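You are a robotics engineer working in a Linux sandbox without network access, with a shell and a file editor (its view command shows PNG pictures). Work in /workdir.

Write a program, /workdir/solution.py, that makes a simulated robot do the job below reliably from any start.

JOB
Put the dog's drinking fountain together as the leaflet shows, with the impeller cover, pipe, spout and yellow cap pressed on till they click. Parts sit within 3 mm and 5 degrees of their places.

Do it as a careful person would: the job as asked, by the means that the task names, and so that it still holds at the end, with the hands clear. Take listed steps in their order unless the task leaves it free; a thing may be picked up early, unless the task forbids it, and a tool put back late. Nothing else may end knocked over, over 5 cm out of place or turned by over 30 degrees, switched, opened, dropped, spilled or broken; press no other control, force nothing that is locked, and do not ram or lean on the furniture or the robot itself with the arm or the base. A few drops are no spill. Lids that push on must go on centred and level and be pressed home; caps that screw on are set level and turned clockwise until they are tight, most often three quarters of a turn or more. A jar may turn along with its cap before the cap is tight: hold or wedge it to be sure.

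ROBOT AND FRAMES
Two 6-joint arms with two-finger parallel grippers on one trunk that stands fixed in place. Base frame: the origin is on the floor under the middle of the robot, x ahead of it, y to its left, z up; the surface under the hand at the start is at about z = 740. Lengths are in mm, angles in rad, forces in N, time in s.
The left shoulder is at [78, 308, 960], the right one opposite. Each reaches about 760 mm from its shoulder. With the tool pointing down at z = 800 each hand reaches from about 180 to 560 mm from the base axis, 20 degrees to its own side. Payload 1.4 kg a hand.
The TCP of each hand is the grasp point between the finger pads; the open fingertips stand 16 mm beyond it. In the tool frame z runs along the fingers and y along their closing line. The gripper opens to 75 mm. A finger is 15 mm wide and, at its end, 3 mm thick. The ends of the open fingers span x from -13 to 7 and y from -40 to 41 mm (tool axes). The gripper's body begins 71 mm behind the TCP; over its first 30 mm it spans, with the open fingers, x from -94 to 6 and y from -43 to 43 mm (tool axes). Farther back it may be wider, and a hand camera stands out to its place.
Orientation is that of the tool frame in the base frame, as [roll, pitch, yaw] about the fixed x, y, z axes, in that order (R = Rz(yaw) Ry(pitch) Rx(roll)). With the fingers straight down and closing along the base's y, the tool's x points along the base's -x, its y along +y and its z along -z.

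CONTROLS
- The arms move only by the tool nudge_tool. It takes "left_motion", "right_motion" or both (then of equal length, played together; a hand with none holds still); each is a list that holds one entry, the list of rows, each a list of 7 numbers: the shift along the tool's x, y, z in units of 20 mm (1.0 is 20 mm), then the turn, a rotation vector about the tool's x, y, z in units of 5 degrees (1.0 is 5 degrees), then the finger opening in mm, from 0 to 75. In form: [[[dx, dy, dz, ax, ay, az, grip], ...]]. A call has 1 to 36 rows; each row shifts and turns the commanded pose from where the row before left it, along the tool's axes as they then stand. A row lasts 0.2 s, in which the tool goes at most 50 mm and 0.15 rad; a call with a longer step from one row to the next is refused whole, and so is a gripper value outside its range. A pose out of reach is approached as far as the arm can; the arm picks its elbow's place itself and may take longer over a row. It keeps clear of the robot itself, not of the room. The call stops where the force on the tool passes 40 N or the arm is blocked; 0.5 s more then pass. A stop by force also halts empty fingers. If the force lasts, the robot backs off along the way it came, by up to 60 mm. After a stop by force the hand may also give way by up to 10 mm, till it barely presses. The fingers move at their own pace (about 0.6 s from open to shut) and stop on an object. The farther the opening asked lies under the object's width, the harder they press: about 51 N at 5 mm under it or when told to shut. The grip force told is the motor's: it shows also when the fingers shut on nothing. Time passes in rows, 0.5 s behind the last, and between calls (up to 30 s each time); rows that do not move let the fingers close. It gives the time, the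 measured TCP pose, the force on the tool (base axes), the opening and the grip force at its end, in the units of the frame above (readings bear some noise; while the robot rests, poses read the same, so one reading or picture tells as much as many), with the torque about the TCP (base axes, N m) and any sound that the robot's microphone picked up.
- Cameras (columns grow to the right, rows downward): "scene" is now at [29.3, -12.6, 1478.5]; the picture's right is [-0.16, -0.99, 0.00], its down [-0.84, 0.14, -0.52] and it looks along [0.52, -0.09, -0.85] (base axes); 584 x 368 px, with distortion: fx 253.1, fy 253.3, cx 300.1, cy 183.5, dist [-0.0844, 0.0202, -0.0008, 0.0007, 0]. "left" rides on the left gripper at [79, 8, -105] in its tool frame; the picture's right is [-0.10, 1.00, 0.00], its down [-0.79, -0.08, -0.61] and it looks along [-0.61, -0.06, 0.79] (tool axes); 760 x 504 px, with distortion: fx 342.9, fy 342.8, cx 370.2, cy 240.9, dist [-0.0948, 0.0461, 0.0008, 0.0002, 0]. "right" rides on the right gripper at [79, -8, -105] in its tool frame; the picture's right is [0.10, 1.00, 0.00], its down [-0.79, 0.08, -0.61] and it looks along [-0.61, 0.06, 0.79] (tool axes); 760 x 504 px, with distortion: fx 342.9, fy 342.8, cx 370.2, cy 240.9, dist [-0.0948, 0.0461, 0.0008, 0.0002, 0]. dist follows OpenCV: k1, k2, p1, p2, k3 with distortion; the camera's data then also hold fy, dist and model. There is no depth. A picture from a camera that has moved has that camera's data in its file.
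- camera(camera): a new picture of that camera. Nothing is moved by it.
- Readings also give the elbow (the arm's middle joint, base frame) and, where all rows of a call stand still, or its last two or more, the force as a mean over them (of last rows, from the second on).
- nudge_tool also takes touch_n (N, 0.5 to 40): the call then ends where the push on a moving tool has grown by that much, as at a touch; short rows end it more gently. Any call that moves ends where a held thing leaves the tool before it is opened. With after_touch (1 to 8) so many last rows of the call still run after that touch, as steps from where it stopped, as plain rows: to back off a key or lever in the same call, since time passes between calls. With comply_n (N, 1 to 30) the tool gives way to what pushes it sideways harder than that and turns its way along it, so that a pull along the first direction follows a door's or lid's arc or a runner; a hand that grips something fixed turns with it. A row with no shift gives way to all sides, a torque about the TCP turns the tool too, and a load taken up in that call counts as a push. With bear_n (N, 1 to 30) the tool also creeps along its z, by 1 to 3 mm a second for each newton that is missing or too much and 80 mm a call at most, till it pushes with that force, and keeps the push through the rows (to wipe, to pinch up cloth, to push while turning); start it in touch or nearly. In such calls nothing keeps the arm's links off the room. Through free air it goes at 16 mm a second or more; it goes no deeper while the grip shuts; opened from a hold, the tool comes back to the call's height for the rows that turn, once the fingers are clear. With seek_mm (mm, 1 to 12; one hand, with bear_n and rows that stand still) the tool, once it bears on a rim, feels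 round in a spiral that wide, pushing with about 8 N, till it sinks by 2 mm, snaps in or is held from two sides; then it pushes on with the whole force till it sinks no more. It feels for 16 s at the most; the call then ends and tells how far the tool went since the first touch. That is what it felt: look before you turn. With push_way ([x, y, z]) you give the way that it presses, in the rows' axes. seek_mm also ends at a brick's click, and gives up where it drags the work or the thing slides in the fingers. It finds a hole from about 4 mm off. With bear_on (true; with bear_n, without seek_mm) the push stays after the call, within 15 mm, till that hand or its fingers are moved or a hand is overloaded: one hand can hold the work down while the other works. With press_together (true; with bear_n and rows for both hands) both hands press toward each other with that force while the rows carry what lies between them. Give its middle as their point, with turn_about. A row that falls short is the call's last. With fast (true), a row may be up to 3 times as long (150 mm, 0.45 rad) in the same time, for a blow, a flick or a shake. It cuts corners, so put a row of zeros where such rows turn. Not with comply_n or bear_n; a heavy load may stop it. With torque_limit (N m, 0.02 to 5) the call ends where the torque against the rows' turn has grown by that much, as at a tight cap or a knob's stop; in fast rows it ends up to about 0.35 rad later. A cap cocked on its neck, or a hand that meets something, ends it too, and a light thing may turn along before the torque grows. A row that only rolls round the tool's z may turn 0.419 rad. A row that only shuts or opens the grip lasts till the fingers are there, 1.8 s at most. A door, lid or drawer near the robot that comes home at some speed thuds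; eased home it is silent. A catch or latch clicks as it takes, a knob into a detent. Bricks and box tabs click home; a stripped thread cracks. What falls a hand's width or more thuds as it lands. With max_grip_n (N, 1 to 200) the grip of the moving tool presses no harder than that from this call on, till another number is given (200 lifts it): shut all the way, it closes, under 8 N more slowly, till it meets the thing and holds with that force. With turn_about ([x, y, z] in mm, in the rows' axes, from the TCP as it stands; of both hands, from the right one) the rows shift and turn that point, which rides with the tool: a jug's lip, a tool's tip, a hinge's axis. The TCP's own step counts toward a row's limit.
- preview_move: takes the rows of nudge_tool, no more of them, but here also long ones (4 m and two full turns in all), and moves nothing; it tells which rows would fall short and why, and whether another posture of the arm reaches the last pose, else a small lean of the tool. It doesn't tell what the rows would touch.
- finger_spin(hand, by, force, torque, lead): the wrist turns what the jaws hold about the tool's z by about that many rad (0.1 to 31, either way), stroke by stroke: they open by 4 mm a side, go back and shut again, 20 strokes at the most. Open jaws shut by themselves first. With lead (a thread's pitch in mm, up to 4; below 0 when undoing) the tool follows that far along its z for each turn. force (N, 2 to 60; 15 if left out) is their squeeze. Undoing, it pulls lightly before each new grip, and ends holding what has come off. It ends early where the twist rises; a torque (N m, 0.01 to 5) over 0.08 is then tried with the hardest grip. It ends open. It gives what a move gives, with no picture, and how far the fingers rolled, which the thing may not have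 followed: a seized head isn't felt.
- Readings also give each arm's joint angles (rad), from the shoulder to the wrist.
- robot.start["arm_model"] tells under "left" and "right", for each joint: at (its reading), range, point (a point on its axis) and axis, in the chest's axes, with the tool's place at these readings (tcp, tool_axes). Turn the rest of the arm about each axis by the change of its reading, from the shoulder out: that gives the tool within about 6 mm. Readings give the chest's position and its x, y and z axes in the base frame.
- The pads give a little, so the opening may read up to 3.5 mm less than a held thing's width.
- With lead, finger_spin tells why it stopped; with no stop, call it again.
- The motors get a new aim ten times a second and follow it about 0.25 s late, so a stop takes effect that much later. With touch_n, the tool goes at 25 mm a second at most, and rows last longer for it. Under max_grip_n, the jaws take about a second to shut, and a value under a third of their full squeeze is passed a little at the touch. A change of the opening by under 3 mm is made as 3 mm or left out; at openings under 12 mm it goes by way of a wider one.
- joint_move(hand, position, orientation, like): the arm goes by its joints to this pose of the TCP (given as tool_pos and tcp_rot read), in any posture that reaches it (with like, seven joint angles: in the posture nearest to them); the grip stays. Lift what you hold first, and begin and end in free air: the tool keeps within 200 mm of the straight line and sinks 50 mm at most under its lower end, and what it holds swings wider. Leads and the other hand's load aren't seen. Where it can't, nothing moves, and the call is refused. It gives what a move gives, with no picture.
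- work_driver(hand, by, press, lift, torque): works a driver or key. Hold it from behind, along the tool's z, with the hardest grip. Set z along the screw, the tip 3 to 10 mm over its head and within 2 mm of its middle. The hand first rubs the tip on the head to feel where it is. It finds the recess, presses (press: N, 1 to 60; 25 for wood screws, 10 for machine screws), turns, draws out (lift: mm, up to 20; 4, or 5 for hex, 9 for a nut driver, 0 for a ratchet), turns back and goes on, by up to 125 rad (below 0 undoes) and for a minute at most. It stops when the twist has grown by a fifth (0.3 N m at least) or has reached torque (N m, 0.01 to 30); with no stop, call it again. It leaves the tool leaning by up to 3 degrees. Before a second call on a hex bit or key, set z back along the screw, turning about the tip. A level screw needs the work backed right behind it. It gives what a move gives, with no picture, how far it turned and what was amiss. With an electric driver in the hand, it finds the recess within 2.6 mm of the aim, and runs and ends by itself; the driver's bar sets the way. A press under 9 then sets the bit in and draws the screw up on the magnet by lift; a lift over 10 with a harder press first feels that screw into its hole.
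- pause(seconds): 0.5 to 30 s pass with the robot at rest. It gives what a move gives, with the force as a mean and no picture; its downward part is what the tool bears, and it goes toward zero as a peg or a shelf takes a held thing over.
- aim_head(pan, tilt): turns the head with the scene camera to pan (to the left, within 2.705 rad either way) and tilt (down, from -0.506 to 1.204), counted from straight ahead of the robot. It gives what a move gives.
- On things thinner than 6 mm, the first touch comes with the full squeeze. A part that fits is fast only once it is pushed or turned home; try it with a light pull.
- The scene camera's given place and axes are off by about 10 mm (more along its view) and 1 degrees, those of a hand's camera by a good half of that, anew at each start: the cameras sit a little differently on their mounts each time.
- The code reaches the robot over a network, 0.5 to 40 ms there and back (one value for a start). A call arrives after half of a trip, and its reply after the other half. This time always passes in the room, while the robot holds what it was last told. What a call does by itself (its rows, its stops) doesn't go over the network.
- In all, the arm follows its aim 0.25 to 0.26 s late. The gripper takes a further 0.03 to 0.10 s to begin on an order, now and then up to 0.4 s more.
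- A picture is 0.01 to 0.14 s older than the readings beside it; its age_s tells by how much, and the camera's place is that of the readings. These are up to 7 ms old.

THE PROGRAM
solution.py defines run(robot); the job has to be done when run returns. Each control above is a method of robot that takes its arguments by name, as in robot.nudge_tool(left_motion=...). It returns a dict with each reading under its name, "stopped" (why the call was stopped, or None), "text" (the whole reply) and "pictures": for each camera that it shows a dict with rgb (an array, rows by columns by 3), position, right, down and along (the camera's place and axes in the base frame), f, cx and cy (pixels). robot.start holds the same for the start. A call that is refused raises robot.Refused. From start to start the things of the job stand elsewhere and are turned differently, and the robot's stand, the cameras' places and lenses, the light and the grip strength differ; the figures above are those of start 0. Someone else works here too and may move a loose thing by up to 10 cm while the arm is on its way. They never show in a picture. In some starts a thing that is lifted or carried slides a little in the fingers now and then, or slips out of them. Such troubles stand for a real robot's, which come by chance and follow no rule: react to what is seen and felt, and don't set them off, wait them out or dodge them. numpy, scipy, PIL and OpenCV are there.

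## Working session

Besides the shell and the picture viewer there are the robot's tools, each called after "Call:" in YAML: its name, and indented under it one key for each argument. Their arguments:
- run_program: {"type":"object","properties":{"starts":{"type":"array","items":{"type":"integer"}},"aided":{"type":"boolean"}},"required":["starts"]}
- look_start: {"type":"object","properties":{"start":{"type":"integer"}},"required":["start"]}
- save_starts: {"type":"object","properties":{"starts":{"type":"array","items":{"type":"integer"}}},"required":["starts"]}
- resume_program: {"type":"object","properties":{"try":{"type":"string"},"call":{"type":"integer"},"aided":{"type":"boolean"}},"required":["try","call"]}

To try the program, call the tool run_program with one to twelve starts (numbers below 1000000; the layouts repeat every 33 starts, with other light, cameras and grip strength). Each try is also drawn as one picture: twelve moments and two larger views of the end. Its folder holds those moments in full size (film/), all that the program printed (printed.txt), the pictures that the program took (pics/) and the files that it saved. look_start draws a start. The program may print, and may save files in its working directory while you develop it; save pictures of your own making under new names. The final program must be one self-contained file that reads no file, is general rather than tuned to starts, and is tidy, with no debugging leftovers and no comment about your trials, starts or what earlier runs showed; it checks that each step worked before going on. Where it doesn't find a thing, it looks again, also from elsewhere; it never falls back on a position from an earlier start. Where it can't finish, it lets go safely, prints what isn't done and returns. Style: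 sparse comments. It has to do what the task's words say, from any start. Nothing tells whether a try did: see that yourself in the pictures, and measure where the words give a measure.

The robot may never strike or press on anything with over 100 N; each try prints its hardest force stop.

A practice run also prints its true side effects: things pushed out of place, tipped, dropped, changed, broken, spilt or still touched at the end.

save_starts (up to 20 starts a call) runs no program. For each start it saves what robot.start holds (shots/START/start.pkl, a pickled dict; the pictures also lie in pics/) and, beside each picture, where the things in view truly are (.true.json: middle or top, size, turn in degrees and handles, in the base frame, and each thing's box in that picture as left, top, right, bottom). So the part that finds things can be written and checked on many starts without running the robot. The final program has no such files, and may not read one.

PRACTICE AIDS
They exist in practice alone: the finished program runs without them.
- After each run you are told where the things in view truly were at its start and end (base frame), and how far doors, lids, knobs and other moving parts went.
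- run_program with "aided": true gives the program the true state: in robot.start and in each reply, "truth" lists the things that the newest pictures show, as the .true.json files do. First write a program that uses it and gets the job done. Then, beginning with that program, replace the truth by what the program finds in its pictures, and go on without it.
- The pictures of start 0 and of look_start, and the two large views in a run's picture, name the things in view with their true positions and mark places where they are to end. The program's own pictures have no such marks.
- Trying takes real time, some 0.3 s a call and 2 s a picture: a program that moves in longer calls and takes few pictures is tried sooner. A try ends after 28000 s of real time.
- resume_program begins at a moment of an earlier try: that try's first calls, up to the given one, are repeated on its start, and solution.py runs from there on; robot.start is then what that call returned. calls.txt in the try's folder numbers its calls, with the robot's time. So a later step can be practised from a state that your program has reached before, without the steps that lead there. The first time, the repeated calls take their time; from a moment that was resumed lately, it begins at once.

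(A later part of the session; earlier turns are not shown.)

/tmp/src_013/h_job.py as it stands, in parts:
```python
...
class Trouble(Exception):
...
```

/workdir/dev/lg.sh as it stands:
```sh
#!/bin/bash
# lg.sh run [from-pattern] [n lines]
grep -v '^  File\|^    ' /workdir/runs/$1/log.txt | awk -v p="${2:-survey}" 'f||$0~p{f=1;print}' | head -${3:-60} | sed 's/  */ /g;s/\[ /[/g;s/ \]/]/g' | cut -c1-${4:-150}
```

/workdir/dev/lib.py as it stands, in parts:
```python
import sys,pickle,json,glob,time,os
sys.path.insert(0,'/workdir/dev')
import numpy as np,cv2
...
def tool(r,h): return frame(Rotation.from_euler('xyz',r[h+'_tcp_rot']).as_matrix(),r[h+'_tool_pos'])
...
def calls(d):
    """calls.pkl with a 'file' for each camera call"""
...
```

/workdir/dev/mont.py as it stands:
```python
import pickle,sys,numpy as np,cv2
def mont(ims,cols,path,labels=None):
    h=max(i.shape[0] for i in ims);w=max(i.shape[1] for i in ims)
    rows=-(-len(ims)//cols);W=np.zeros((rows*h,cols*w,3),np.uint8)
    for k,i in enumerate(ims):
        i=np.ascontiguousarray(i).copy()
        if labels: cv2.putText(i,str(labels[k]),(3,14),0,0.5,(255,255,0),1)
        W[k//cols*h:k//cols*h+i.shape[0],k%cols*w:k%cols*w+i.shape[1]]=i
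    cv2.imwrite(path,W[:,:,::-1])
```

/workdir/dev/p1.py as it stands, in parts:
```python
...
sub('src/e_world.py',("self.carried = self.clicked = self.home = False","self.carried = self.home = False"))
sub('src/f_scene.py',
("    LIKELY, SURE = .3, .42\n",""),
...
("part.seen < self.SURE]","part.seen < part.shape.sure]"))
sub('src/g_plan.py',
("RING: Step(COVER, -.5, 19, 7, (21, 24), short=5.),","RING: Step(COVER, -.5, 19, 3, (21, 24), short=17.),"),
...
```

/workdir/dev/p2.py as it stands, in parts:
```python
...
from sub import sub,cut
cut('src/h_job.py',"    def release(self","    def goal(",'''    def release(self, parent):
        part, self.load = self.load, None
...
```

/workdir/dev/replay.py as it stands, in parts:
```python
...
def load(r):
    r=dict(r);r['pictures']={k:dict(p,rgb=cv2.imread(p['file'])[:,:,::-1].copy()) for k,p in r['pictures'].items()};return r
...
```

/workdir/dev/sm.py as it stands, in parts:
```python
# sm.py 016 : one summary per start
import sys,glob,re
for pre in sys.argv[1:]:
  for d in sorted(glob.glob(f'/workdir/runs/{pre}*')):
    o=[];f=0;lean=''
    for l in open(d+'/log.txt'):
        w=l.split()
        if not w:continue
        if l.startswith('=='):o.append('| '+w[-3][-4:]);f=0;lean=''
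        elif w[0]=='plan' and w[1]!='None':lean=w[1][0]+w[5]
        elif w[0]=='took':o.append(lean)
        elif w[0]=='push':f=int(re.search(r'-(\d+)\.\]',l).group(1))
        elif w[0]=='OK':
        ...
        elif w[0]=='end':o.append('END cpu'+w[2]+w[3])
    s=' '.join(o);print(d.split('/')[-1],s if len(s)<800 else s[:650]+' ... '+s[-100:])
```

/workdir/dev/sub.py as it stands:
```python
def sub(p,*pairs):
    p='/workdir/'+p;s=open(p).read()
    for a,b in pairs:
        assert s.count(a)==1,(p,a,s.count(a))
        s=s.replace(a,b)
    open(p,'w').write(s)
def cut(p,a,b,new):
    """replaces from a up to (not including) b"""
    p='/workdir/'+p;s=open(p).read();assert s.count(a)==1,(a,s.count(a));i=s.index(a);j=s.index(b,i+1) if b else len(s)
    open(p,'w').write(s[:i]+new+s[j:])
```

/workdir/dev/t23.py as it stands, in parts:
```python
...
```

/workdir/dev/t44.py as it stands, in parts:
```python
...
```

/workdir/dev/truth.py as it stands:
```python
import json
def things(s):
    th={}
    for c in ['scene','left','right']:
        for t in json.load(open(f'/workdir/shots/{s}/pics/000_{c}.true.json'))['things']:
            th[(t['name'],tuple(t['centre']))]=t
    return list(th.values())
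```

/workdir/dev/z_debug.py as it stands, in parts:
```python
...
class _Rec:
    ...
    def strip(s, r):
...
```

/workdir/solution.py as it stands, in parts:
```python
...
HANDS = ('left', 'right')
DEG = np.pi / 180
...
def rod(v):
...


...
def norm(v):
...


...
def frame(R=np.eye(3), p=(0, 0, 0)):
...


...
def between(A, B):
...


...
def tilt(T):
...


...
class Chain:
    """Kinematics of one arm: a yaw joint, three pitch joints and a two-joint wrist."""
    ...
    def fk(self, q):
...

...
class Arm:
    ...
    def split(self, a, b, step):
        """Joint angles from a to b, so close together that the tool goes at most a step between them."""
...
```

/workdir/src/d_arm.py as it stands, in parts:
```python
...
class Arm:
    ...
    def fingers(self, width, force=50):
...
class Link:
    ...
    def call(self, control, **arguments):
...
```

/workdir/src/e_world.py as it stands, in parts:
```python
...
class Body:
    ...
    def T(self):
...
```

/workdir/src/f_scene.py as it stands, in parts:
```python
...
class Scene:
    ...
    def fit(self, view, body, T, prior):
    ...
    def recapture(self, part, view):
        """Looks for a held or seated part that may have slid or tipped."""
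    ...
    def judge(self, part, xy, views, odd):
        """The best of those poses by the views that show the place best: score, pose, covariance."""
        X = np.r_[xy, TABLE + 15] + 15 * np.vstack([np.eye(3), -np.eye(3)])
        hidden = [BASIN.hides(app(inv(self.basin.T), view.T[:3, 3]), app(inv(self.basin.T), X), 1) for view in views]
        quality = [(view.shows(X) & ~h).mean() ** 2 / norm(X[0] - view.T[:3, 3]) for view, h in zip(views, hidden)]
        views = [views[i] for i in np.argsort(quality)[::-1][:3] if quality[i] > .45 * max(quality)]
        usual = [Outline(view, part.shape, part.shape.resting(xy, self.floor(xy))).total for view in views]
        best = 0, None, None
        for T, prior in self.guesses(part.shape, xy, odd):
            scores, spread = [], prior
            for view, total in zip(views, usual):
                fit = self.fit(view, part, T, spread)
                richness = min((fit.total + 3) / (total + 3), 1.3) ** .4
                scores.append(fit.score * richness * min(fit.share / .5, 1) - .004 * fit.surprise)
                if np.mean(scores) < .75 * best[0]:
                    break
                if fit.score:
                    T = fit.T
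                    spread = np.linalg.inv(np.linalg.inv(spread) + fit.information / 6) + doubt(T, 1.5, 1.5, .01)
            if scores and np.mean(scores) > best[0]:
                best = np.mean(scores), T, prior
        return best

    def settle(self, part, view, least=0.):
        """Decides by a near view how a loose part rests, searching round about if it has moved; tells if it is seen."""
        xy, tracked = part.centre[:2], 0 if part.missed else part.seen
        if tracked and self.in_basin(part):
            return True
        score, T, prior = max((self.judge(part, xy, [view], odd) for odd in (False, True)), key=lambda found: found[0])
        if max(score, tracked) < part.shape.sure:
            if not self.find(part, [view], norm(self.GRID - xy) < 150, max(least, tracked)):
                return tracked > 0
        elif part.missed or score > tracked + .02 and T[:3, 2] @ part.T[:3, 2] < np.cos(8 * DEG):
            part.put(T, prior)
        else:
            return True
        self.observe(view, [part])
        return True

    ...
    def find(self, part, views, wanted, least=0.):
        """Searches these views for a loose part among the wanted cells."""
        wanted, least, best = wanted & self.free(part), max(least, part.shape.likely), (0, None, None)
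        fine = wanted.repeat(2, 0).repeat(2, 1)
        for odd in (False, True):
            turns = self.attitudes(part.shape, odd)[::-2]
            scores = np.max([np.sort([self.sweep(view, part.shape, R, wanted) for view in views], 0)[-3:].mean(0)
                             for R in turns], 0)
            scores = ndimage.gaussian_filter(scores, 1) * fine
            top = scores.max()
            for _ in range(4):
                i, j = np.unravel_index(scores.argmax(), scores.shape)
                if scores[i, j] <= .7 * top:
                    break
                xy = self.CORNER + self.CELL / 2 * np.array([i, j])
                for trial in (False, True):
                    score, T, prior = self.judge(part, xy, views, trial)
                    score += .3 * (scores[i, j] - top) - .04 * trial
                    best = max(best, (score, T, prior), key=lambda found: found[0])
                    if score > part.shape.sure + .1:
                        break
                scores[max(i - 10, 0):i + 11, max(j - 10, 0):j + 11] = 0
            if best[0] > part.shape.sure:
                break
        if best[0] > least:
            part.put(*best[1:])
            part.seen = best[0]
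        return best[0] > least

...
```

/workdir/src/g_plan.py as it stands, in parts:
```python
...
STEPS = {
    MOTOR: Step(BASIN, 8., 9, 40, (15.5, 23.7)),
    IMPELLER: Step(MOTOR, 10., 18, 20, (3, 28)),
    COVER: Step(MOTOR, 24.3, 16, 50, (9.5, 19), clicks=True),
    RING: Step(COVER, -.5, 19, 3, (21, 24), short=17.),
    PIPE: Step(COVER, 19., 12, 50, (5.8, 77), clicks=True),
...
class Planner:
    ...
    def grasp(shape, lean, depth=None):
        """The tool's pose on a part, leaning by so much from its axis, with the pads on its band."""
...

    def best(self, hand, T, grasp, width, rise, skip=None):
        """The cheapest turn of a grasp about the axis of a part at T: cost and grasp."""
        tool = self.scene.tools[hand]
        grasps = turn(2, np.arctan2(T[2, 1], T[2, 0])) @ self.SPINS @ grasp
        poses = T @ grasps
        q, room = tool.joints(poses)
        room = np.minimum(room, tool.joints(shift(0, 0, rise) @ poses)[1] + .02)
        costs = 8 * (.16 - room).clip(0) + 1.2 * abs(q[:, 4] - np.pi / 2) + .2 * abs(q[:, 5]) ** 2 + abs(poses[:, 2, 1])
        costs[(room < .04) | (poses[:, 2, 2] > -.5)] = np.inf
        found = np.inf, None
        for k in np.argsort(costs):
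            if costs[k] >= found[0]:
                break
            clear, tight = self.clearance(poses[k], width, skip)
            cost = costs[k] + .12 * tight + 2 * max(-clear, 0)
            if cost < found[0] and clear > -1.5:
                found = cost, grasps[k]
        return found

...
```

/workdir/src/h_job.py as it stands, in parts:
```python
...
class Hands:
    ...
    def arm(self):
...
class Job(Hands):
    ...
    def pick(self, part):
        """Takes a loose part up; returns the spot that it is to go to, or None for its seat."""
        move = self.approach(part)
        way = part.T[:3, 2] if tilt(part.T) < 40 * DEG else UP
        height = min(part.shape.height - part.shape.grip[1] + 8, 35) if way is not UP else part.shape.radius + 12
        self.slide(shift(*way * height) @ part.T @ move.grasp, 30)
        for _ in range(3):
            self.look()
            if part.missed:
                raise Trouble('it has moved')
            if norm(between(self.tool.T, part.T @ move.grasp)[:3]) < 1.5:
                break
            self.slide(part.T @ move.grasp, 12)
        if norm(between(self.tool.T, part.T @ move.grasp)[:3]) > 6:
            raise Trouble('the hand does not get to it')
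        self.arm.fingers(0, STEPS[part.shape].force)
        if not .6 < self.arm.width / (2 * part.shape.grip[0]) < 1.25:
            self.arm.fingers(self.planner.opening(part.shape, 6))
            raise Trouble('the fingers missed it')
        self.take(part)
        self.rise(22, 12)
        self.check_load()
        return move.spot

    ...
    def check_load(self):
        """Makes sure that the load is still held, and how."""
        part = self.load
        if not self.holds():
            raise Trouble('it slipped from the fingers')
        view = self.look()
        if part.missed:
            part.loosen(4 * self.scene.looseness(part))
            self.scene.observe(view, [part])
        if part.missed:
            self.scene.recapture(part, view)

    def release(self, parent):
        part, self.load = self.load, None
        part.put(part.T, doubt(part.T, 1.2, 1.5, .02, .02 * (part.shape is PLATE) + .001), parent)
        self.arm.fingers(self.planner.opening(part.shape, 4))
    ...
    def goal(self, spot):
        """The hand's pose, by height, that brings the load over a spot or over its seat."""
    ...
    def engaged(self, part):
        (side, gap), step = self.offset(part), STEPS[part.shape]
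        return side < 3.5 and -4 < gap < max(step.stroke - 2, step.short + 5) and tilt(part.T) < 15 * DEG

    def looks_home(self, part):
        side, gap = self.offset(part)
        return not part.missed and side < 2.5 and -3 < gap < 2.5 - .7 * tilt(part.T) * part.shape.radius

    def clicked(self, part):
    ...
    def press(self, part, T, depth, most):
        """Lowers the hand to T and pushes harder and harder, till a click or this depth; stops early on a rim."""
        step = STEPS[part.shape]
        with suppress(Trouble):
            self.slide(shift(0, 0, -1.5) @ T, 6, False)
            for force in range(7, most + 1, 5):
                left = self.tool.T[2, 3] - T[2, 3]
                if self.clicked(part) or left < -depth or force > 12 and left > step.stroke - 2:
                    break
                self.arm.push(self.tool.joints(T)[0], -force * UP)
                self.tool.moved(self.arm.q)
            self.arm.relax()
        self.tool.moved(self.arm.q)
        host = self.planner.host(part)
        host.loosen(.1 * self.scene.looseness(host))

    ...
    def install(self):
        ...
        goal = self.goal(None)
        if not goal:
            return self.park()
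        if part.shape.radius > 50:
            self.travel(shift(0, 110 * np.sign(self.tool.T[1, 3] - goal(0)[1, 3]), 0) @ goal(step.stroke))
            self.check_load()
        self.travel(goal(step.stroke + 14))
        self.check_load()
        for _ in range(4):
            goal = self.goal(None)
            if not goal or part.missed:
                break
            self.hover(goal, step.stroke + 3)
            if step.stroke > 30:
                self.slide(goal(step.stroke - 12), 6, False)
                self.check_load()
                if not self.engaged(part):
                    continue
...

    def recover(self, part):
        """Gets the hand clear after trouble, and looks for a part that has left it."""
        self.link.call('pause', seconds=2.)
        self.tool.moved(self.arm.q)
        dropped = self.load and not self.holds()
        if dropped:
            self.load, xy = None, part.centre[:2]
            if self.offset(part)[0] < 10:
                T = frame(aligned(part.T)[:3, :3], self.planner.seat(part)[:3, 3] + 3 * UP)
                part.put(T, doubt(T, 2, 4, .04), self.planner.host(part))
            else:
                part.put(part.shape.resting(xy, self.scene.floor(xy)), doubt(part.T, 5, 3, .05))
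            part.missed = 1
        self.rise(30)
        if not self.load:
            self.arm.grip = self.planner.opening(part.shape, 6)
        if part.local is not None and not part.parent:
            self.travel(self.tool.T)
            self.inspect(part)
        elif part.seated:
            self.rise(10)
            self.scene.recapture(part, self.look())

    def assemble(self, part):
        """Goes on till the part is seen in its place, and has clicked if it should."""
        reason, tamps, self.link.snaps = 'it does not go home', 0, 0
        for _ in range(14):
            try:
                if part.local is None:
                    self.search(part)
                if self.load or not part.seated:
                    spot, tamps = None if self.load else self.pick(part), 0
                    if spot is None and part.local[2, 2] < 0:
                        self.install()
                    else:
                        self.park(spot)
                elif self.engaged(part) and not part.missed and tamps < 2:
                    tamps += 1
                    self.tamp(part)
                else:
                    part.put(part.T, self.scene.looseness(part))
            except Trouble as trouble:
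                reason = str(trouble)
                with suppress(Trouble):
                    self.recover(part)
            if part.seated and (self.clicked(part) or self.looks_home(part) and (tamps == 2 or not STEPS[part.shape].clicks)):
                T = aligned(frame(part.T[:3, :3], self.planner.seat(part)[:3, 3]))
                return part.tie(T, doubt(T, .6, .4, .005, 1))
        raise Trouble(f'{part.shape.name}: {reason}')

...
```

```bash
cd /workdir && grep -l "seek_mm\|bear_n" dev/*.py runs/*/solution.py | head; cat > dev/t47.py <<'E'
from lib import *
for d in sorted(glob.glob('runs/01[5-9]*')+glob.glob('runs/0[2-9]*')):
    if not os.path.exists(d+'/calls.pkl') or d.endswith('016_start22'):continue
    L=pickle.load(open(d+'/calls.pkl','rb'));ch={h:Chain(L[0][2],h) for h in HANDS};seen=set()
    for n,(name,kw,r) in enumerate(L):
        if name!='nudge_tool':continue
        h='left' if 'left_motion' in kw else 'right';rows=kw[h+'_motion'][0];T=tool(r,h);b='blocked' in (r['stopped'] or '')
        A=ch[h].fk(r['_aim'][h]) if d>'runs/017' and b else None
        if b:
            k=int(r['stopped'].split('row ')[1].split()[0]);m=n-1
            while L[m][0]!='nudge_tool':m-=1
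            A=ch[h].fk(r['_aim'][h]);P=tool(L[m][2],h)
            if d>'runs/017':
                for row in rows[:k]:A=A@frame(rod(np.array(row[3:6])*5*DEG),np.array(row[:3])*20)
            e=between(P,A);print(d[5:],n,'BLOCK',k,len(rows),'%.0fmm %.0fdeg'%(norm(e[:3]),norm(e[3:])/DEG),e[:3].round(),'lean%.0f'%(180-tilt(P)/DEG),L[m][2][h+'_ft_force'])
        elif d>'runs/017' and r[h+'_ft_force'][2]>13:
            A=ch[h].fk(r['_aim'][h])
            for row in rows:A=A@frame(rod(np.array(row[3:6])*5*DEG),np.array(row[:3])*20)
            e=between(T,A);print(d[5:],n,'ok',len(rows),'%.0fmm %.0fdeg'%(norm(e[:3]),norm(e[3:])/DEG),e[:3].round(),'lean%.0f'%(180-tilt(T)/DEG),r[h+'_ft_force'],r.get('heard') or '')
E
OMP_NUM_THREADS=1 python3 dev/t47.py
```

```text
dev/e4.py
runs/009_start17/solution.py
016_start19 112 BLOCK 3 3 158mm 24deg [ -74.   77. -117.] lean22 [0.8, -1.4, 25.4]
016_start19 131 BLOCK 4 4 163mm 25deg [ -83.   81. -115.] lean32 [-0.9, 0.9, 20.5]
018_start10 90 ok 2 61mm 7deg [-29. -10. -53.] lean8 [1.0, 1.2, 18.4] 
018_start10 201 ok 5 106mm 16deg [-39.  40. -91.] lean45 [-1.5, 2.4, 13.2] 
018_start10 202 BLOCK 5 5 145mm 22deg [ -57.   58. -120.] lean45 [-1.5, 2.4, 13.2]
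018_start10 216 ok 5 93mm 13deg [-29.  33. -82.] lean46 [-1.2, 1.2, 14.0] 
018_start10 217 BLOCK 5 5 132mm 19deg [ -47.   50. -113.] lean46 [-1.2, 1.2, 14.0]
018_start10 394 ok 2 58mm 7deg [-19.  -7. -54.] lean9 [-3.8, -1.3, 16.3] snap
018_start10 420 ok 2 56mm 7deg [-18.  -6. -53.] lean8 [-0.2, -1.6, 16.4] snap
018_start17 155 ok 2 42mm 5deg [ -9.   9. -40.] lean4 [1.1, -1.9, 13.4] 
018_start17 156 ok 2 57mm 7deg [-13.  14. -54.] lean4 [-1.1, -0.4, 17.9] snap
018_start17 285 ok 2 42mm 4deg [ -7.  -7. -41.] lean1 [-2.6, -1.0, 15.6] 
018_start17 299 ok 2 43mm 4deg [ -8.  -9. -41.] lean1 [0.9, 2.2, 15.4] 
018_start17 356 ok 2 44mm 4deg [ -4.  -7. -43.] lean1 [1.8, 2.0, 17.4] snap
018_start17 384 ok 2 41mm 4deg [ -4.  -4. -41.] lean1 [0.8, 0.3, 15.4] snap
018_start22 106 ok 2 49mm 5deg [-13.  14. -45.] lean7 [0.0, -0.4, 14.1] 
018_start22 107 ok 2 51mm 6deg [-17.  20. -44.] lean6 [-1.2, 1.7, 13.3] snap
018_start22 167 ok 2 55mm 7deg [-10.  16. -51.] lean4 [-4.0, 3.5, 15.7] snap
018_start22 196 ok 9 45mm 2deg [ -2.   1. -44.] lean16 [0.3, -0.1, 15.9] 
018_start22 197 ok 3 61mm 6deg [ -9.  10. -59.] lean15 [-2.0, 4.3, 17.1] 
018_start22 318 ok 2 44mm 5deg [-10.  -9. -42.] lean3 [1.5, 1.9, 15.7] snap
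018_start22 344 ok 2 40mm 5deg [ -8.  -5. -39.] lean2 [-0.2, -0.9, 14.2] 
018_start22 360 ok 2 39mm 5deg [ -6.  -6. -38.] lean2 [-0.3, 0.0, 13.2] snap
```

```bash
cd /workdir && cat > dev/p3.py <<'E'
import sys;sys.path.insert(0,'/workdir/dev')
from sub import sub,cut
sub('src/f_scene.py',
("""                richness = min((fit.total + 3) / (total + 3), 1.3) ** .4
                scores.append(fit.score * richness * min(fit.share / .5, 1) - .004 * fit.surprise)
""","""                richness = (fit.total + 3) / (total + 3)
                scores.append(fit.score * min(richness ** .7, 1.1) * min(fit.share / .5, 1) - .004 * fit.surprise - .04 * odd)
"""),
("score += .3 * (scores[i, j] - top) - .04 * trial","score += .3 * (scores[i, j] - top)"),
("""        elif part.missed or score > tracked + .02 and T[:3, 2] @ part.T[:3, 2] < np.cos(8 * DEG):
""","""        elif part.missed or score > (tracked + .02 if tilt(part.T) < 40 * DEG else .6 * tracked) \\
                and T[:3, 2] @ part.T[:3, 2] < np.cos(8 * DEG if tilt(part.T) < 40 * DEG else 30 * DEG):
"""))
sub('src/g_plan.py',
("""    def best(self, hand, T, grasp, width, rise, skip=None):
        \"\"\"The cheapest turn of a grasp about the axis of a part at T: cost and grasp.\"\"\"
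        tool = self.scene.tools[hand]
""","""    def best(self, hand, T, grasp, width, rise, skip=None):
        \"\"\"The cheapest turn of a grasp about the axis of a part at T: cost and grasp. Margins shrink once it is held.\"\"\"
        tool = self.scene.tools[hand]
        held = skip is not None and skip.parent is tool
"""),
("costs[(room < .04) |","costs[(room < .04 - .025 * held) |"),
("if cost < found[0] and clear > -1.5:","if cost < found[0] and clear > -1.5 - 2 * held:"))
sub('src/h_job.py',
("""        self.arm.fingers(0, STEPS[part.shape].force)
        if not""","""        self.arm.fingers(part.shape.soft * (2 * part.shape.radius - 3), STEPS[part.shape].force)
        if not"""),
("""            self.scene.recapture(part, view)

    def release""","""            self.scene.recapture(part, view)
        if part.missed and part.shape.soft:
            raise Trouble('it is not seen in the fingers')

    def release"""),
("""        self.link.call('pause', seconds=2.)
""","""        if self.load and (part.missed or 'left the tool' in reason):
            self.arm.fingers(0, max(STEPS[part.shape].force, 8))
        self.link.call('pause', seconds=2.)
"""),
("def recover(self, part):","def recover(self, part, reason):"),("self.recover(part)","self.recover(part, reason)"),
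("return side < 3.5 and -4 < gap < max","return side < 4.2 and -5 < gap < max"),
("side < 2.5 and -3 < gap","side < 4 and -4.5 < gap"),
("""                left = self.tool.T[2, 3] - T[2, 3]
                if self.clicked(part) or left < -depth or force > 12 and left > step.stroke - 2:
                    break
""","""                *aside, left = self.tool.T[:3, 3] - T[:3, 3]
                on_rim = left > step.stroke - 2 and force > 12 or left > .6 * step.stroke and norm(aside) > 4.5
                if self.clicked(part) or left < -depth or on_rim:
                    break
"""),
("        for _ in range(4):\n            goal = self.goal(None)","        for _ in range(6):\n            goal = self.goal(None)"))
E
python3 dev/p3.py && dev/build.sh && (OMP_NUM_THREADS=1 python3 dev/t23.py $(ls -d runs/011_* | head -7) > out/a.txt & OMP_NUM_THREADS=1 python3 dev/t23.py $(ls -d runs/011_* | tail -n +8) > out/b.txt; wait; cat out/a.txt out/b.txt | python3 -c "
import sys
for l in sys.stdin:
    h,*p=l.split('|');print(h.split()[0],h.split()[1],[x.strip() for x in [h]+p if '!' in x or 'NONE' in x or '?' in x])")
```

```text
1962 solution.py
011_start35 29s []
011_start37 28s ['ilter 0.68 !e5 t0/0']
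011_start40 30s ['ilter 0.53 !e5 t29/26']
011_start41 31s ['eller 0.43 !e2 t7/0', 'w cap 0.57 !e2 t6/180']
011_start42 49s ['eller 0.38 !e380 t2/78', 'dish 0.53 !e5 t4/5']
011_start44 27s []
011_start47 42s ['pipe 0.35 !e287 t83/0']
011_start48 28s ['pipe 0.54 !e5 t0/0', 'plate 0.56 !e6 t0/0', 'ilter 0.64 !e6 t1/0', 'ilter 0.61 !e7 t21/21']
011_start49 45s ['eller 0.30 !e295 t105/0']
011_start52 33s []
011_start54 33s ['plate 0.66 !e5 t0/0', 'ilter 0.60 !e5 t21/21', 'dish 0.50 !e5 t4/5']
011_start65 43s ['pipe 0.40 !e323 t95/0']
```

Call:
run_program:
  starts: [8,9,19,15]
  aided: true

```text
start 8: the program ran to its end; ended at 441 s after 378 calls; force stops 0; side effects: none; picture: runs/019_start8/film.png
truly, at the start (base frame, mm): fountain basin middle [438.0, -145.0, 786.0], turned -89.0 degrees; pump motor middle [309.0, 125.0, 760.0], turned -38.0 degrees; pump impeller middle [372.0, 98.0, 763.0], turned -65.0 degrees; foam ring middle [315.0, -399.0, 761.0], turned -129.0 degrees; filter plate middle [541.0, 286.0, 761.0], turned 156.0 degrees; carbon filter middle [481.0, 148.0, 758.0], turned 127.0 degrees; carbon filter middle [369.0, 236.0, 758.0], turned -102.0 degrees; drinking dish middle [512.0, -493.0, 762.0], turned -82.0 degrees; impeller cover middle [404.0, 141.0, 764.0], turned 5.0 degrees; riser pipe middle [542.0, 86.0, 788.0], turned -102.0 degrees; dome spout middle [533.0, -321.0, 763.0], turned -90.0 degrees; spout cap middle [275.0, -300.0, 748.0], turned -105.0 degrees; drying board middle [467.0, 215.0, 744.0], turned -102.0 degrees; drying board middle [439.0, -427.0, 744.0], turned -90.0 degrees
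truly, at the end (base frame, mm): fountain basin middle [438.0, -145.0, 786.0], turned -89.0 degrees; filter plate middle [439.0, -146.0, 818.0], turned 109.0 degrees; carbon filter middle [422.0, -97.0, 819.0], turned 93.0 degrees; drinking dish middle [438.0, -146.0, 839.0], turned -30.0 degrees; riser pipe middle [439.0, -146.0, 830.0], turned -131.0 degrees; dome spout middle [439.0, -146.0, 870.0], turned 22.0 degrees; spout cap middle [439.0, -146.0, 884.0], turned 7.0 degrees; drying board middle [439.0, -427.0, 744.0], turned -90.0 degrees; drying board middle [467.0, 215.0, 744.0], turned -102.0 degrees

start 9: the program ran to its end; ended at 495 s after 499 calls; force stops 0; side effects: none; picture: runs/019_start9/film.png
truly, at the start (base frame, mm): fountain basin middle [404.0, -129.0, 786.0], turned 169.0 degrees; pump motor middle [321.0, 32.0, 759.0], turned 23.0 degrees; pump impeller middle [324.0, 371.0, 750.0], turned -49.0 degrees; foam ring middle [364.0, -479.0, 761.0], turned -128.0 degrees; filter plate middle [472.0, 292.0, 761.0], turned -2.0 degrees; carbon filter middle [330.0, 217.0, 758.0], turned -12.0 degrees; carbon filter middle [344.0, 155.0, 758.0], turned -83.0 degrees; drinking dish middle [551.0, -552.0, 760.0], turned 133.0 degrees; impeller cover middle [491.0, 62.0, 764.0], turned -83.0 degrees; riser pipe middle [555.0, 70.0, 788.0], turned -83.0 degrees; dome spout middle [406.0, -353.0, 763.0], turned -129.0 degrees; spout cap middle [487.0, -378.0, 757.0], turned 60.0 degrees; drying board middle [443.0, 167.0, 744.0], turned -83.0 degrees; drying board middle [450.0, -465.0, 744.0], turned -93.0 degrees
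truly, at the end (base frame, mm): fountain basin middle [404.0, -129.0, 786.0], turned 169.0 degrees; filter plate middle [403.0, -129.0, 818.0], turned -60.0 degrees; carbon filter middle [378.0, -83.0, 819.0], turned -48.0 degrees; carbon filter middle [429.0, -174.0, 819.0], turned -112.0 degrees; drinking dish middle [404.0, -129.0, 839.0], turned -170.0 degrees; riser pipe middle [403.0, -129.0, 830.0], turned -108.0 degrees; dome spout middle [403.0, -129.0, 870.0], turned -76.0 degrees; spout cap middle [403.0, -129.0, 884.0], turned 90.0 degrees; drying board middle [450.0, -465.0, 744.0], turned -93.0 degrees; drying board middle [443.0, 167.0, 744.0], turned -83.0 degrees

start 19: the program ran to its end; ended at 688 s after 554 calls; force stops 0; side effects: none; picture: runs/019_start19/film.png
truly, at the start (base frame, mm): fountain basin middle [451.0, -82.0, 786.0], turned 90.0 degrees; pump motor middle [275.0, 58.0, 760.0], turned -44.0 degrees; pump impeller middle [348.0, 256.0, 763.0], turned -57.0 degrees; foam ring middle [295.0, -302.0, 761.0], turned 166.0 degrees; filter plate middle [517.0, 269.0, 761.0], turned -127.0 degrees; carbon filter middle [305.0, 328.0, 758.0], turned -124.0 degrees; carbon filter middle [257.0, 188.0, 756.0], turned -33.0 degrees; drinking dish middle [375.0, -477.0, 762.0], turned -15.0 degrees; impeller cover middle [344.0, 190.0, 764.0], turned 114.0 degrees; riser pipe middle [487.0, 91.0, 788.0], turned -91.0 degrees; dome spout middle [496.0, -299.0, 763.0], turned -106.0 degrees; spout cap middle [456.0, -240.0, 751.0], turned -16.0 degrees; drying board middle [389.0, 203.0, 744.0], turned -91.0 degrees; drying board middle [376.0, -375.0, 744.0], turned -106.0 degrees; leaflet middle [694.0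, -93.0, 873.0], turned -88.0 degrees
truly, at the end (base frame, mm): fountain basin middle [451.0, -82.0, 786.0], turned 90.0 degrees; drinking dish middle [451.0, -82.0, 839.0], turned 4.0 degrees; dome spout middle [451.0, -82.0, 870.0], turned -101.0 degrees; spout cap middle [451.0, -82.0, 884.0], turned 127.0 degrees; drying board middle [376.0, -375.0, 744.0], turned -106.0 degrees; drying board middle [389.0, 203.0, 744.0], turned -91.0 degrees

start 15: the program ran to its end; ended at 516 s after 454 calls; force stops 0; side effects: none; picture: runs/019_start15/film.png
truly, at the start (base frame, mm): fountain basin middle [513.0, -201.0, 786.0], turned -103.0 degrees; pump motor middle [416.0, -47.0, 760.0], turned -41.0 degrees; pump impeller middle [548.0, 18.0, 763.0], turned 116.0 degrees; foam ring middle [402.0, -394.0, 758.0], turned -70.0 degrees; filter plate middle [623.0, 211.0, 761.0], turned -162.0 degrees; carbon filter middle [413.0, 244.0, 755.0], turned -33.0 degrees; carbon filter middle [416.0, 116.0, 758.0], turned -36.0 degrees; drinking dish middle [614.0, -566.0, 761.0], turned 147.0 degrees; impeller cover middle [465.0, 21.0, 764.0], turned -88.0 degrees; riser pipe middle [639.0, -10.0, 788.0], turned -90.0 degrees; dome spout middle [676.0, -359.0, 760.0], turned 91.0 degrees; spout cap middle [441.0, -488.0, 757.0], turned 70.0 degrees; drying board middle [539.0, -470.0, 744.0], turned -90.0 degrees
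truly, at the end (base frame, mm): fountain basin middle [512.0, -202.0, 786.0], turned -103.0 degrees; filter plate middle [511.0, -202.0, 818.0], turned 163.0 degrees; carbon filter middle [462.0, -188.0, 819.0], turned -105.0 degrees; carbon filter middle [561.0, -218.0, 819.0], turned -68.0 degrees; drinking dish middle [512.0, -202.0, 839.0], turned -173.0 degrees; riser pipe middle [512.0, -202.0, 830.0], turned -68.0 degrees; dome spout middle [676.0, -359.0, 760.0], turned 91.0 degrees; spout cap middle [441.0, -488.0, 757.0], turned 70.0 degrees; drying board middle [539.0, -470.0, 744.0], turned -90.0 degrees
Stopped (spout: it is out of reach). Not put on: spout, yellow cap
```

```bash
cd /workdir; sed -i 's/s if len(s)<800 else s\[:650\]/s if len(s)<900 else s[:750]/' dev/sm.py; python3 dev/sm.py 019; dev/lg.sh 019_start15 "== spout" 16 150; dev/lg.sh 019_start8 "== yellow" 300 130 | grep -v "look\|push\|relax\|slid"
```

```text
019_start15 tour | otor r14 17N s42 | ller r35 0N s30 | over r14 17N s60 | ring ! pose is now the measured one #119 r7 0N s85 | pipe l49 park#162 r0 TAMP#200 17N s65 | late l28 park#226 r21 0N s72 | lter r21 7N s76 | lter l42 7N s61 | dish r42 7N s68 | pout !it is out of reach #361 !it is out of reach #367 !it is out of reach #373 !it is out of reach #379 !it is out of reach #387 !it is out of reach #393 !it is out of reach #399 !it is out of reach #405 !it is out of reach #413 !it is out of reach #421 !it is out of reach #429 !it is out of reach #435 !it is out of reach #443 !it is out of reach #449 !spout: it is out of reach #453 END cpu132#454
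019_start19 tour | otor r14 12N s38 BAD r0 z2 t1 #53 | ller !it has moved #58 l21 7N s63 BAD r1 z2 t1 #92 | over l21 17N s72 | ring r0 0N s78 | pipe l21 17N s77 | late l28 7N s79 | lter l0 park#214 r14 7N s72 | lter l30 park#264 r7 12N s69 | dish r0 0N s55 | pout r0 TAMP#361 17N s75 | cap r90 park#384 !it has moved #399 !it is not where it was #403 tour !it has moved #427 !it is not where it was #431 tour !it has moved #455 !it is not where it was #459 tour !it has moved #483 !it is not where it was #487 tour r49 park#514 r0 17N s66 END cpu191#554
019_start8 tour | otor r14 12N s40 | ller r21 0N s59 | over r28 17N s58 | ring r0 0N s82 | pipe l35 17N s71 | late l35 7N s78 | lter l21 7N s73 | lter r42 7N s58 | dish r14 7N s60 | pout r0 17N s63 | cap r151 park#320 r75 park#341 r0 17N s64 END cpu126#378
019_start9 tour | otor r14 7N s44 | ller l49 park#62 r14 park#81 r7 TAMP#115 TAMP#129 r7 TAMP#170 TAMP#184 r7 12N s66 | over l21 17N s63 | ring ! pose is now the measured one #263 r0 0N s86 | pipe l28 17N s47 | late l28 7N s71 | lter r21 7N s71 | lter l14 7N s67 | dish r28 0N s65 | pout r0 17N s75 | cap r0 12N s62 END cpu98#499
== spout #359 t376
 plan right cost 3.0 lean 49 seat
 look #361 t381 w63.2 spout [674.3 -359.7 759.7] t15.7 s0.76 true[1.7 0.7 0.3] t15 | spo76
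 settle spout [674.3 -359.7 759.7] t15.7 s0.76 true[1.7 0.7 0.3] t15
 plan right cost 3.1 lean 49 seat
 TROUBLE it is out of reach #361 t381
 look #365 t387 w63.2 spout [674.3 -359.7 759.7] t15.7 s0.72 true[1.7 0.7 0.3] t15 | spo72
 settle spout [674.3 -359.7 759.7] t15.7 s0.72 true[1.7 0.7 0.3] t15
 plan right cost 3.1 lean 49 seat
 look #367 t390 w63.2 spout [674.4 -359.7 759.6] t15.7 s0.73 true[1.6 0.7 0.4] t15 | spo73
 settle spout [674.4 -359.7 759.6] t15.7 s0.73 true[1.6 0.7 0.4] t15
 plan right cost 3.1 lean 49 seat
 TROUBLE it is out of reach #367 t390
 look #371 t396 w63.2 spout [674.4 -359.7 759.6] t15.7 s0.73 true[1.6 0.7 0.4] t15 | spo73
 settle spout [674.4 -359.7 759.6] t15.7 s0.73 true[1.6 0.7 0.4] t15
 plan right cost 3.1 lean 49 seat
== yellow cap #308 t330
 plan right cost 3.3 lean 151 [432.1 -316. 761.8]
 settle cap [273.4 -302.5 749.1] t178.0 s0.76 true[1.6 2.5 -1.1] t180
 plan right cost 3.2 lean 151 [432.1 -316. 761.8]
 took #318 t372 w20.4
 park #320 t373 [432.1 -316. 761.8]
 release #325 t382
 settle cap [439.7 -319.3 760.8] t89.7 s0.49 true[0.3 2.3 -0.8] t90
 plan right cost 1.0 lean 75 [436.4 -316. 753.5]
 settle cap [440. -319.4 760.7] t89.5 s0.57 true[-0. 2.4 -0.7] t90
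 plan right cost 1.0 lean 75 [436.4 -316. 753.5]
 took #339 t397 w21.0
 park #341 t398 [436.4 -316. 753.5]
 release #346 t408
 settle cap [431.9 -319.8 756.] t0.1 s0.65 true[-0.9 2.8 1.] t0
 plan right cost 0.7 lean 0 seat
 settle cap [432.7 -320.1 755.7] t0.2 s0.62 true[-1.7 3.1 1.3] t0
 plan right cost 1.2 lean 0 seat
 took #358 t422 w20.5
 #372 {'heard': 'snap'}
 release #374 t435
 OK #377 t438 cap [439.8 -148.6 885.3] t0.4 s0.64 true[-0.8 2.6 -1.3] t0 [-0.2 -1. 1.2] 67/92 TRUE r1 z0 t0
end cpu 126 #378 t441
```

```bash
cd /workdir && dev/lg.sh 019_start15 "== foam" 20 135 | grep -v "plan\|settle"; dev/lg.sh 019_start9 "== foam" 14 135| grep -v "plan\|settle"; dev/lg.sh 019_start9 "look #10[0-9]" 26 175 | cut -d'|' -f1; dev/lg.sh 019_start19 "park #384" 22 135 | grep -v plan
```

```text
== foam ring #110 t128
 look #112 t131 w68.1 ring [400.3 -395.3 757.9] t14.0 s0.84 true[1.7 1.3 0.1] t14 | bas67 boa76 cov64 rin84 pip63 dis68 spo64 cap67
 look #114 t133 w68.1 ring [400.3 -395.4 758.2] t14.0 s0.76 true[1.7 1.4 -0.2] t14 | bas60 boa63 rin76 dis71 spo61 cap70
 look #116 t134 w68.1 ring [400.3 -395.4 758.4] t14.0 s0.75 true[1.7 1.4 -0.4] t14 | bas72 boa68 rin75 dis73 spo47 cap72
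 look #118 t135 w68.1 ring [400.3 -395.4 758.6] t14.0 s0.78 true[1.7 1.4 -0.6] t14 | bas75 boa66 rin78 dis76 spo50 cap72
 #119 {'stopped': 'stopped in row 1 (right hand): the held thing left the tool; the commanded pose is now the measured one'}
 TROUBLE stopped in row 1 (right hand): the held thing left the tool; the commanded pose is now the measured one #119 t137
 look #125 t144 w67.3 ring [390.8 -393.5 756.5] t11.2 s0.80 true[1.2 1.5 0.5] t11 | bas67 boa74 cov59 rin80!433 pip60 dis69 spo65 cap66
 look #127 t145 w67.3 ring [390.7 -393.5 756.5] t11.1 s0.84 true[1.3 1.5 0.5] t11 | bas68 boa71 cov64 rin84 pip69 dis68 spo65 cap67
 look #129 t147 w67.3 ring [390.5 -393.6 756.9] t11.0 s0.80 true[1.5 1.6 0.1] t11 | bas56 boa64 rin80 dis76 spo60 cap62
 look #131 t149 w67.3 ring [390.4 -393.6 757.1] t11.0 s0.77 true[1.6 1.6 -0.1] t11 | bas73 boa63 rin77 dis72 cap75 -spo
 took #132 t151 w51.9
 look #134 t152 w51.9 ring [390.2 -393.1 778.8] t10.9 s0.70 true[-0.2 1.1 0.2] t10 | bas57 boa70 rin70 dis72 spo57 cap67
== foam ring #255 t258
 look #258 t265 w67.9 ring [361.8 -480.3 761.6] t0.3 s0.87 true[2.2 1.3 -0.6] t0 | boa73 rin87 dis69 spo69 cap79
 look #260 t266 w67.9 ring [361.8 -480.3 761.7] t0.3 s0.85 true[2.2 1.3 -0.7] t0 | boa77 rin85 spo63 cap72
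 look #262 t268 w67.9 ring [361.8 -480.2 761.7] t0.3 s0.77 true[2.2 1.2 -0.7] t0 | boa80 rin77 spo71 cap74
 #263 {'stopped': 'stopped in row 1 (right hand): the held thing left the tool; the commanded pose is now the measured one'}
 TROUBLE stopped in row 1 (right hand): the held thing left the tool; the commanded pose is now the measured one #263 t270
 look #269 t276 w67.6 ring [359.9 -478.3 761.9] t0.5 s0.87 true[2.1 1.3 -0.9] t0 | boa67 rin87!31 dis74 spo69 cap76
 look #271 t278 w67.6 ring [359.9 -478.1 762.] t0.5 s0.89 true[2.1 1.1 -1.] t0 | boa71 rin89 dis69 spo70 cap81
 look #101 t136 w20.8 impeller [405.5 -129.4 874.6] t0.2 s0.65 true[0.5 0.4 0.4] t0 seat[1.3 -0.6 101.5] relerr[-0.2 0.6 0.] 
 look #103 t138 w20.8 impeller [404.1 -127.1 807.4] t0.1 s0.44 true[-0.1 0.1 -0.4] t1 seat[-0.1 1.6 34.3] relerr[-0.9 0.4 -0.8] 
 look #105 t139 w20.8 impeller [402.6 -128.8 799.8] t0.3 s0.57 true[0.4 0.8 -0.8] t1 seat[-1.7 -0.1 26.6] relerr[-0.3 1. -1.1] 
 look #107 t140 w20.8 impeller [404.2 -128.1 794.4] t0.1 s0.56 true[0.8 1.1 -0.4] t1 seat[-0.1 0.6 21.2] relerr[0.1 1.4 -0.7] 
 slid #108 t141 F[-0.8 0.6 3.6] w20.5 off[-1.2 -0.4 2.4] tilt0.3 miss [-1. -0.2 3.9]
 push [-0. -0. -7.] #109 t142 F[-2.9 0.1 5.4] w20.8 off[-2.2 0.3 1.3] tilt0.3
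 push [-0. -0. -12.] #110 t143 F[-1.8 -0.1 11.1] w20.5 off[-2. -0.6 0.2] tilt0.3
 relax #111 t144 F[2.6 1.5 0.6] w20.8 off[-1. 0. 2.7] tilt0.2
 look #112 t144 w20.8 impeller [403.3 -129.1 775.4] t0.2 s0.56 true[0.7 0.1 -0.4] t1 seat[-1.1 -0.4 2.3] relerr[0. 0.3 0.2] 
 release #112 t144
 look #115 t147 w29.8 impeller [402.8 -129.7 775.9] t0.3 s0.63 true[1.2 0.7 -2.9] t1 seat[-1.5 -1. 3.] relerr[0.5 0.9 -2.5] 
 TAMP #115 t147
 look #118 t149 w6.8 impeller [403. -129.7 775.7] t0.6 s0.77 true[1. 0.7 -2.7] t1 seat[-1.3 -1. 2.7] relerr[0.3 0.9 -2.2] 
 look #120 t150 w6.8 impeller [402.9 -129.8 775.8] t0.8 s0.71 true[1.1 0.8 -2.8] t1 seat[-1.4 -1.1 2.9] relerr[0.3 1. -2.4] 
 look #122 t151 w6.8 impeller [402.8 -129.9 776.1] t0.9 s0.70 true[1.2 0.9 -3.1] t1 seat[-1.5 -1.2 3.1] relerr[0.3 1.1 -2.6] 
 slid #123 t152 F[0.7 -0.9 2.] miss [0.8 -0.6 1.1]
 push [-0. -0. -7.] #124 t153 F[2.2 0.6 5.2]
 push [-0. -0. -12.] #125 t154 F[-0.4 0.3 10.4]
 push [-0. -0. -17.] #126 t155 F[-0.1 1. 14.8]
 relax #127 t156 F[-0.4 -0.8 2.2]
 look #129 t157 w6.8 impeller [402.8 -129.8 776.] t1.3 s0.72 true[1.2 0.8 -3.] t0 seat[-1.5 -1.2 3.] relerr[0.3 -0. -2.5] 
 TAMP #129 t157
 look #132 t160 w6.8 impeller [402.8 -129.8 775.9] t2.0 s0.76 true[1.2 0.8 -2.9] t0 seat[-1.6 -1.3 2.9] relerr[0.3 -0. -2.4] 
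 look #134 t161 w6.8 impeller [402.3 -131.2 775.9] t2.1 s0.76 true[1.7 2.2 -2.9] t0 seat[-1.7 -1.4 3.] relerr[0.3 0. -2.5] 
 look #136 t162 w6.8 impeller [402.2 -131.1 776.] t2.1 s0.71 true[1.8 2.1 -3.] t0 seat[-1.8 -1.4 3.1] relerr[0.4 0.1 -2.6] 
 slid #137 t163 F[0. 0.1 0.2] miss [-0. 0.1 1.4]
 park #384 t435 [412. -268. 759.9]
 look #387 t442 w20.5 cap [403.1 -270.6 774.2] t90.1 s0.53 true[-1.1 0.6 0.8] t90 | boa71 cap53
 slid #388 t443 F[-2. 0.2 3.6] miss [-0.6 -1.4 1.1]
 relax #389 t444 F[1. 0.5 -0.7]
 release #389 t444
 look #393 t447 w29.4 cap [403.7 -269.1 760.1] t90.3 s0.73 true[-1.7 1.1 -0.1] t90 | bas49 boa84 dis54 spo67 cap73
 settle cap [403.7 -269.1 760.1] t90.3 s0.73 true[-1.7 1.1 -0.1] t90
 look #395 t455 w33.5 cap [403.7 -269.2 760.1] t90.3 s0.73 true[-1.7 1.2 -0.1] t90 | boa87 dis60 spo64
 settle cap [403.7 -269.2 760.1] t90.3 s0.73 true[-1.7 1.2 -0.1] t90
 look #397 t463 w33.5 cap [404. -269.1 759.2] t89.6 s0.38 true[-2. 1.1 0.8] t90 | bas54 boa87 dis49!16 spo63 cap38
 look #399 t465 w33.5 cap [404. -269.1 759.3] t89.6 s0.38 MISS1 true[-2. 1.1 0.7] t90 | boa83 spo58 -cap
 TROUBLE it has moved #399 t465
 look #403 t470 w33.5 cap [404. -269.1 759.3] t89.6 s0.38 MISS1 true[-2. 1.1 0.7] t90 | boa91 dis63 spo63 -cap
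 find cap [404. -269.1 759.3] t89.6 s0.38 MISS1 true[-2. 1.1 0.7] t90
 settle cap [404. -269.1 759.3] t89.6 s0.38 MISS1 true[-2. 1.1 0.7] t90
 TROUBLE it is not where it was #403 t470
 tour #403 t470
 find cap [405.8 -270.1 757.1] t93.2 s0.60 true[-3.8 2.1 2.9] t90
 look #423 t503 w34.0 cap [404.2 -269. 759.2] t92.2 s0.58 true[-2.2 1. 0.8] t90 | boa89 dis62 spo65
```

```bash
cd /workdir && OMP_NUM_THREADS=1 python3 dev/t44.py 019_start19:395,397,399,403,423,427:cap 019_start8:310,313,327:cap
```

```text
(no output)
```

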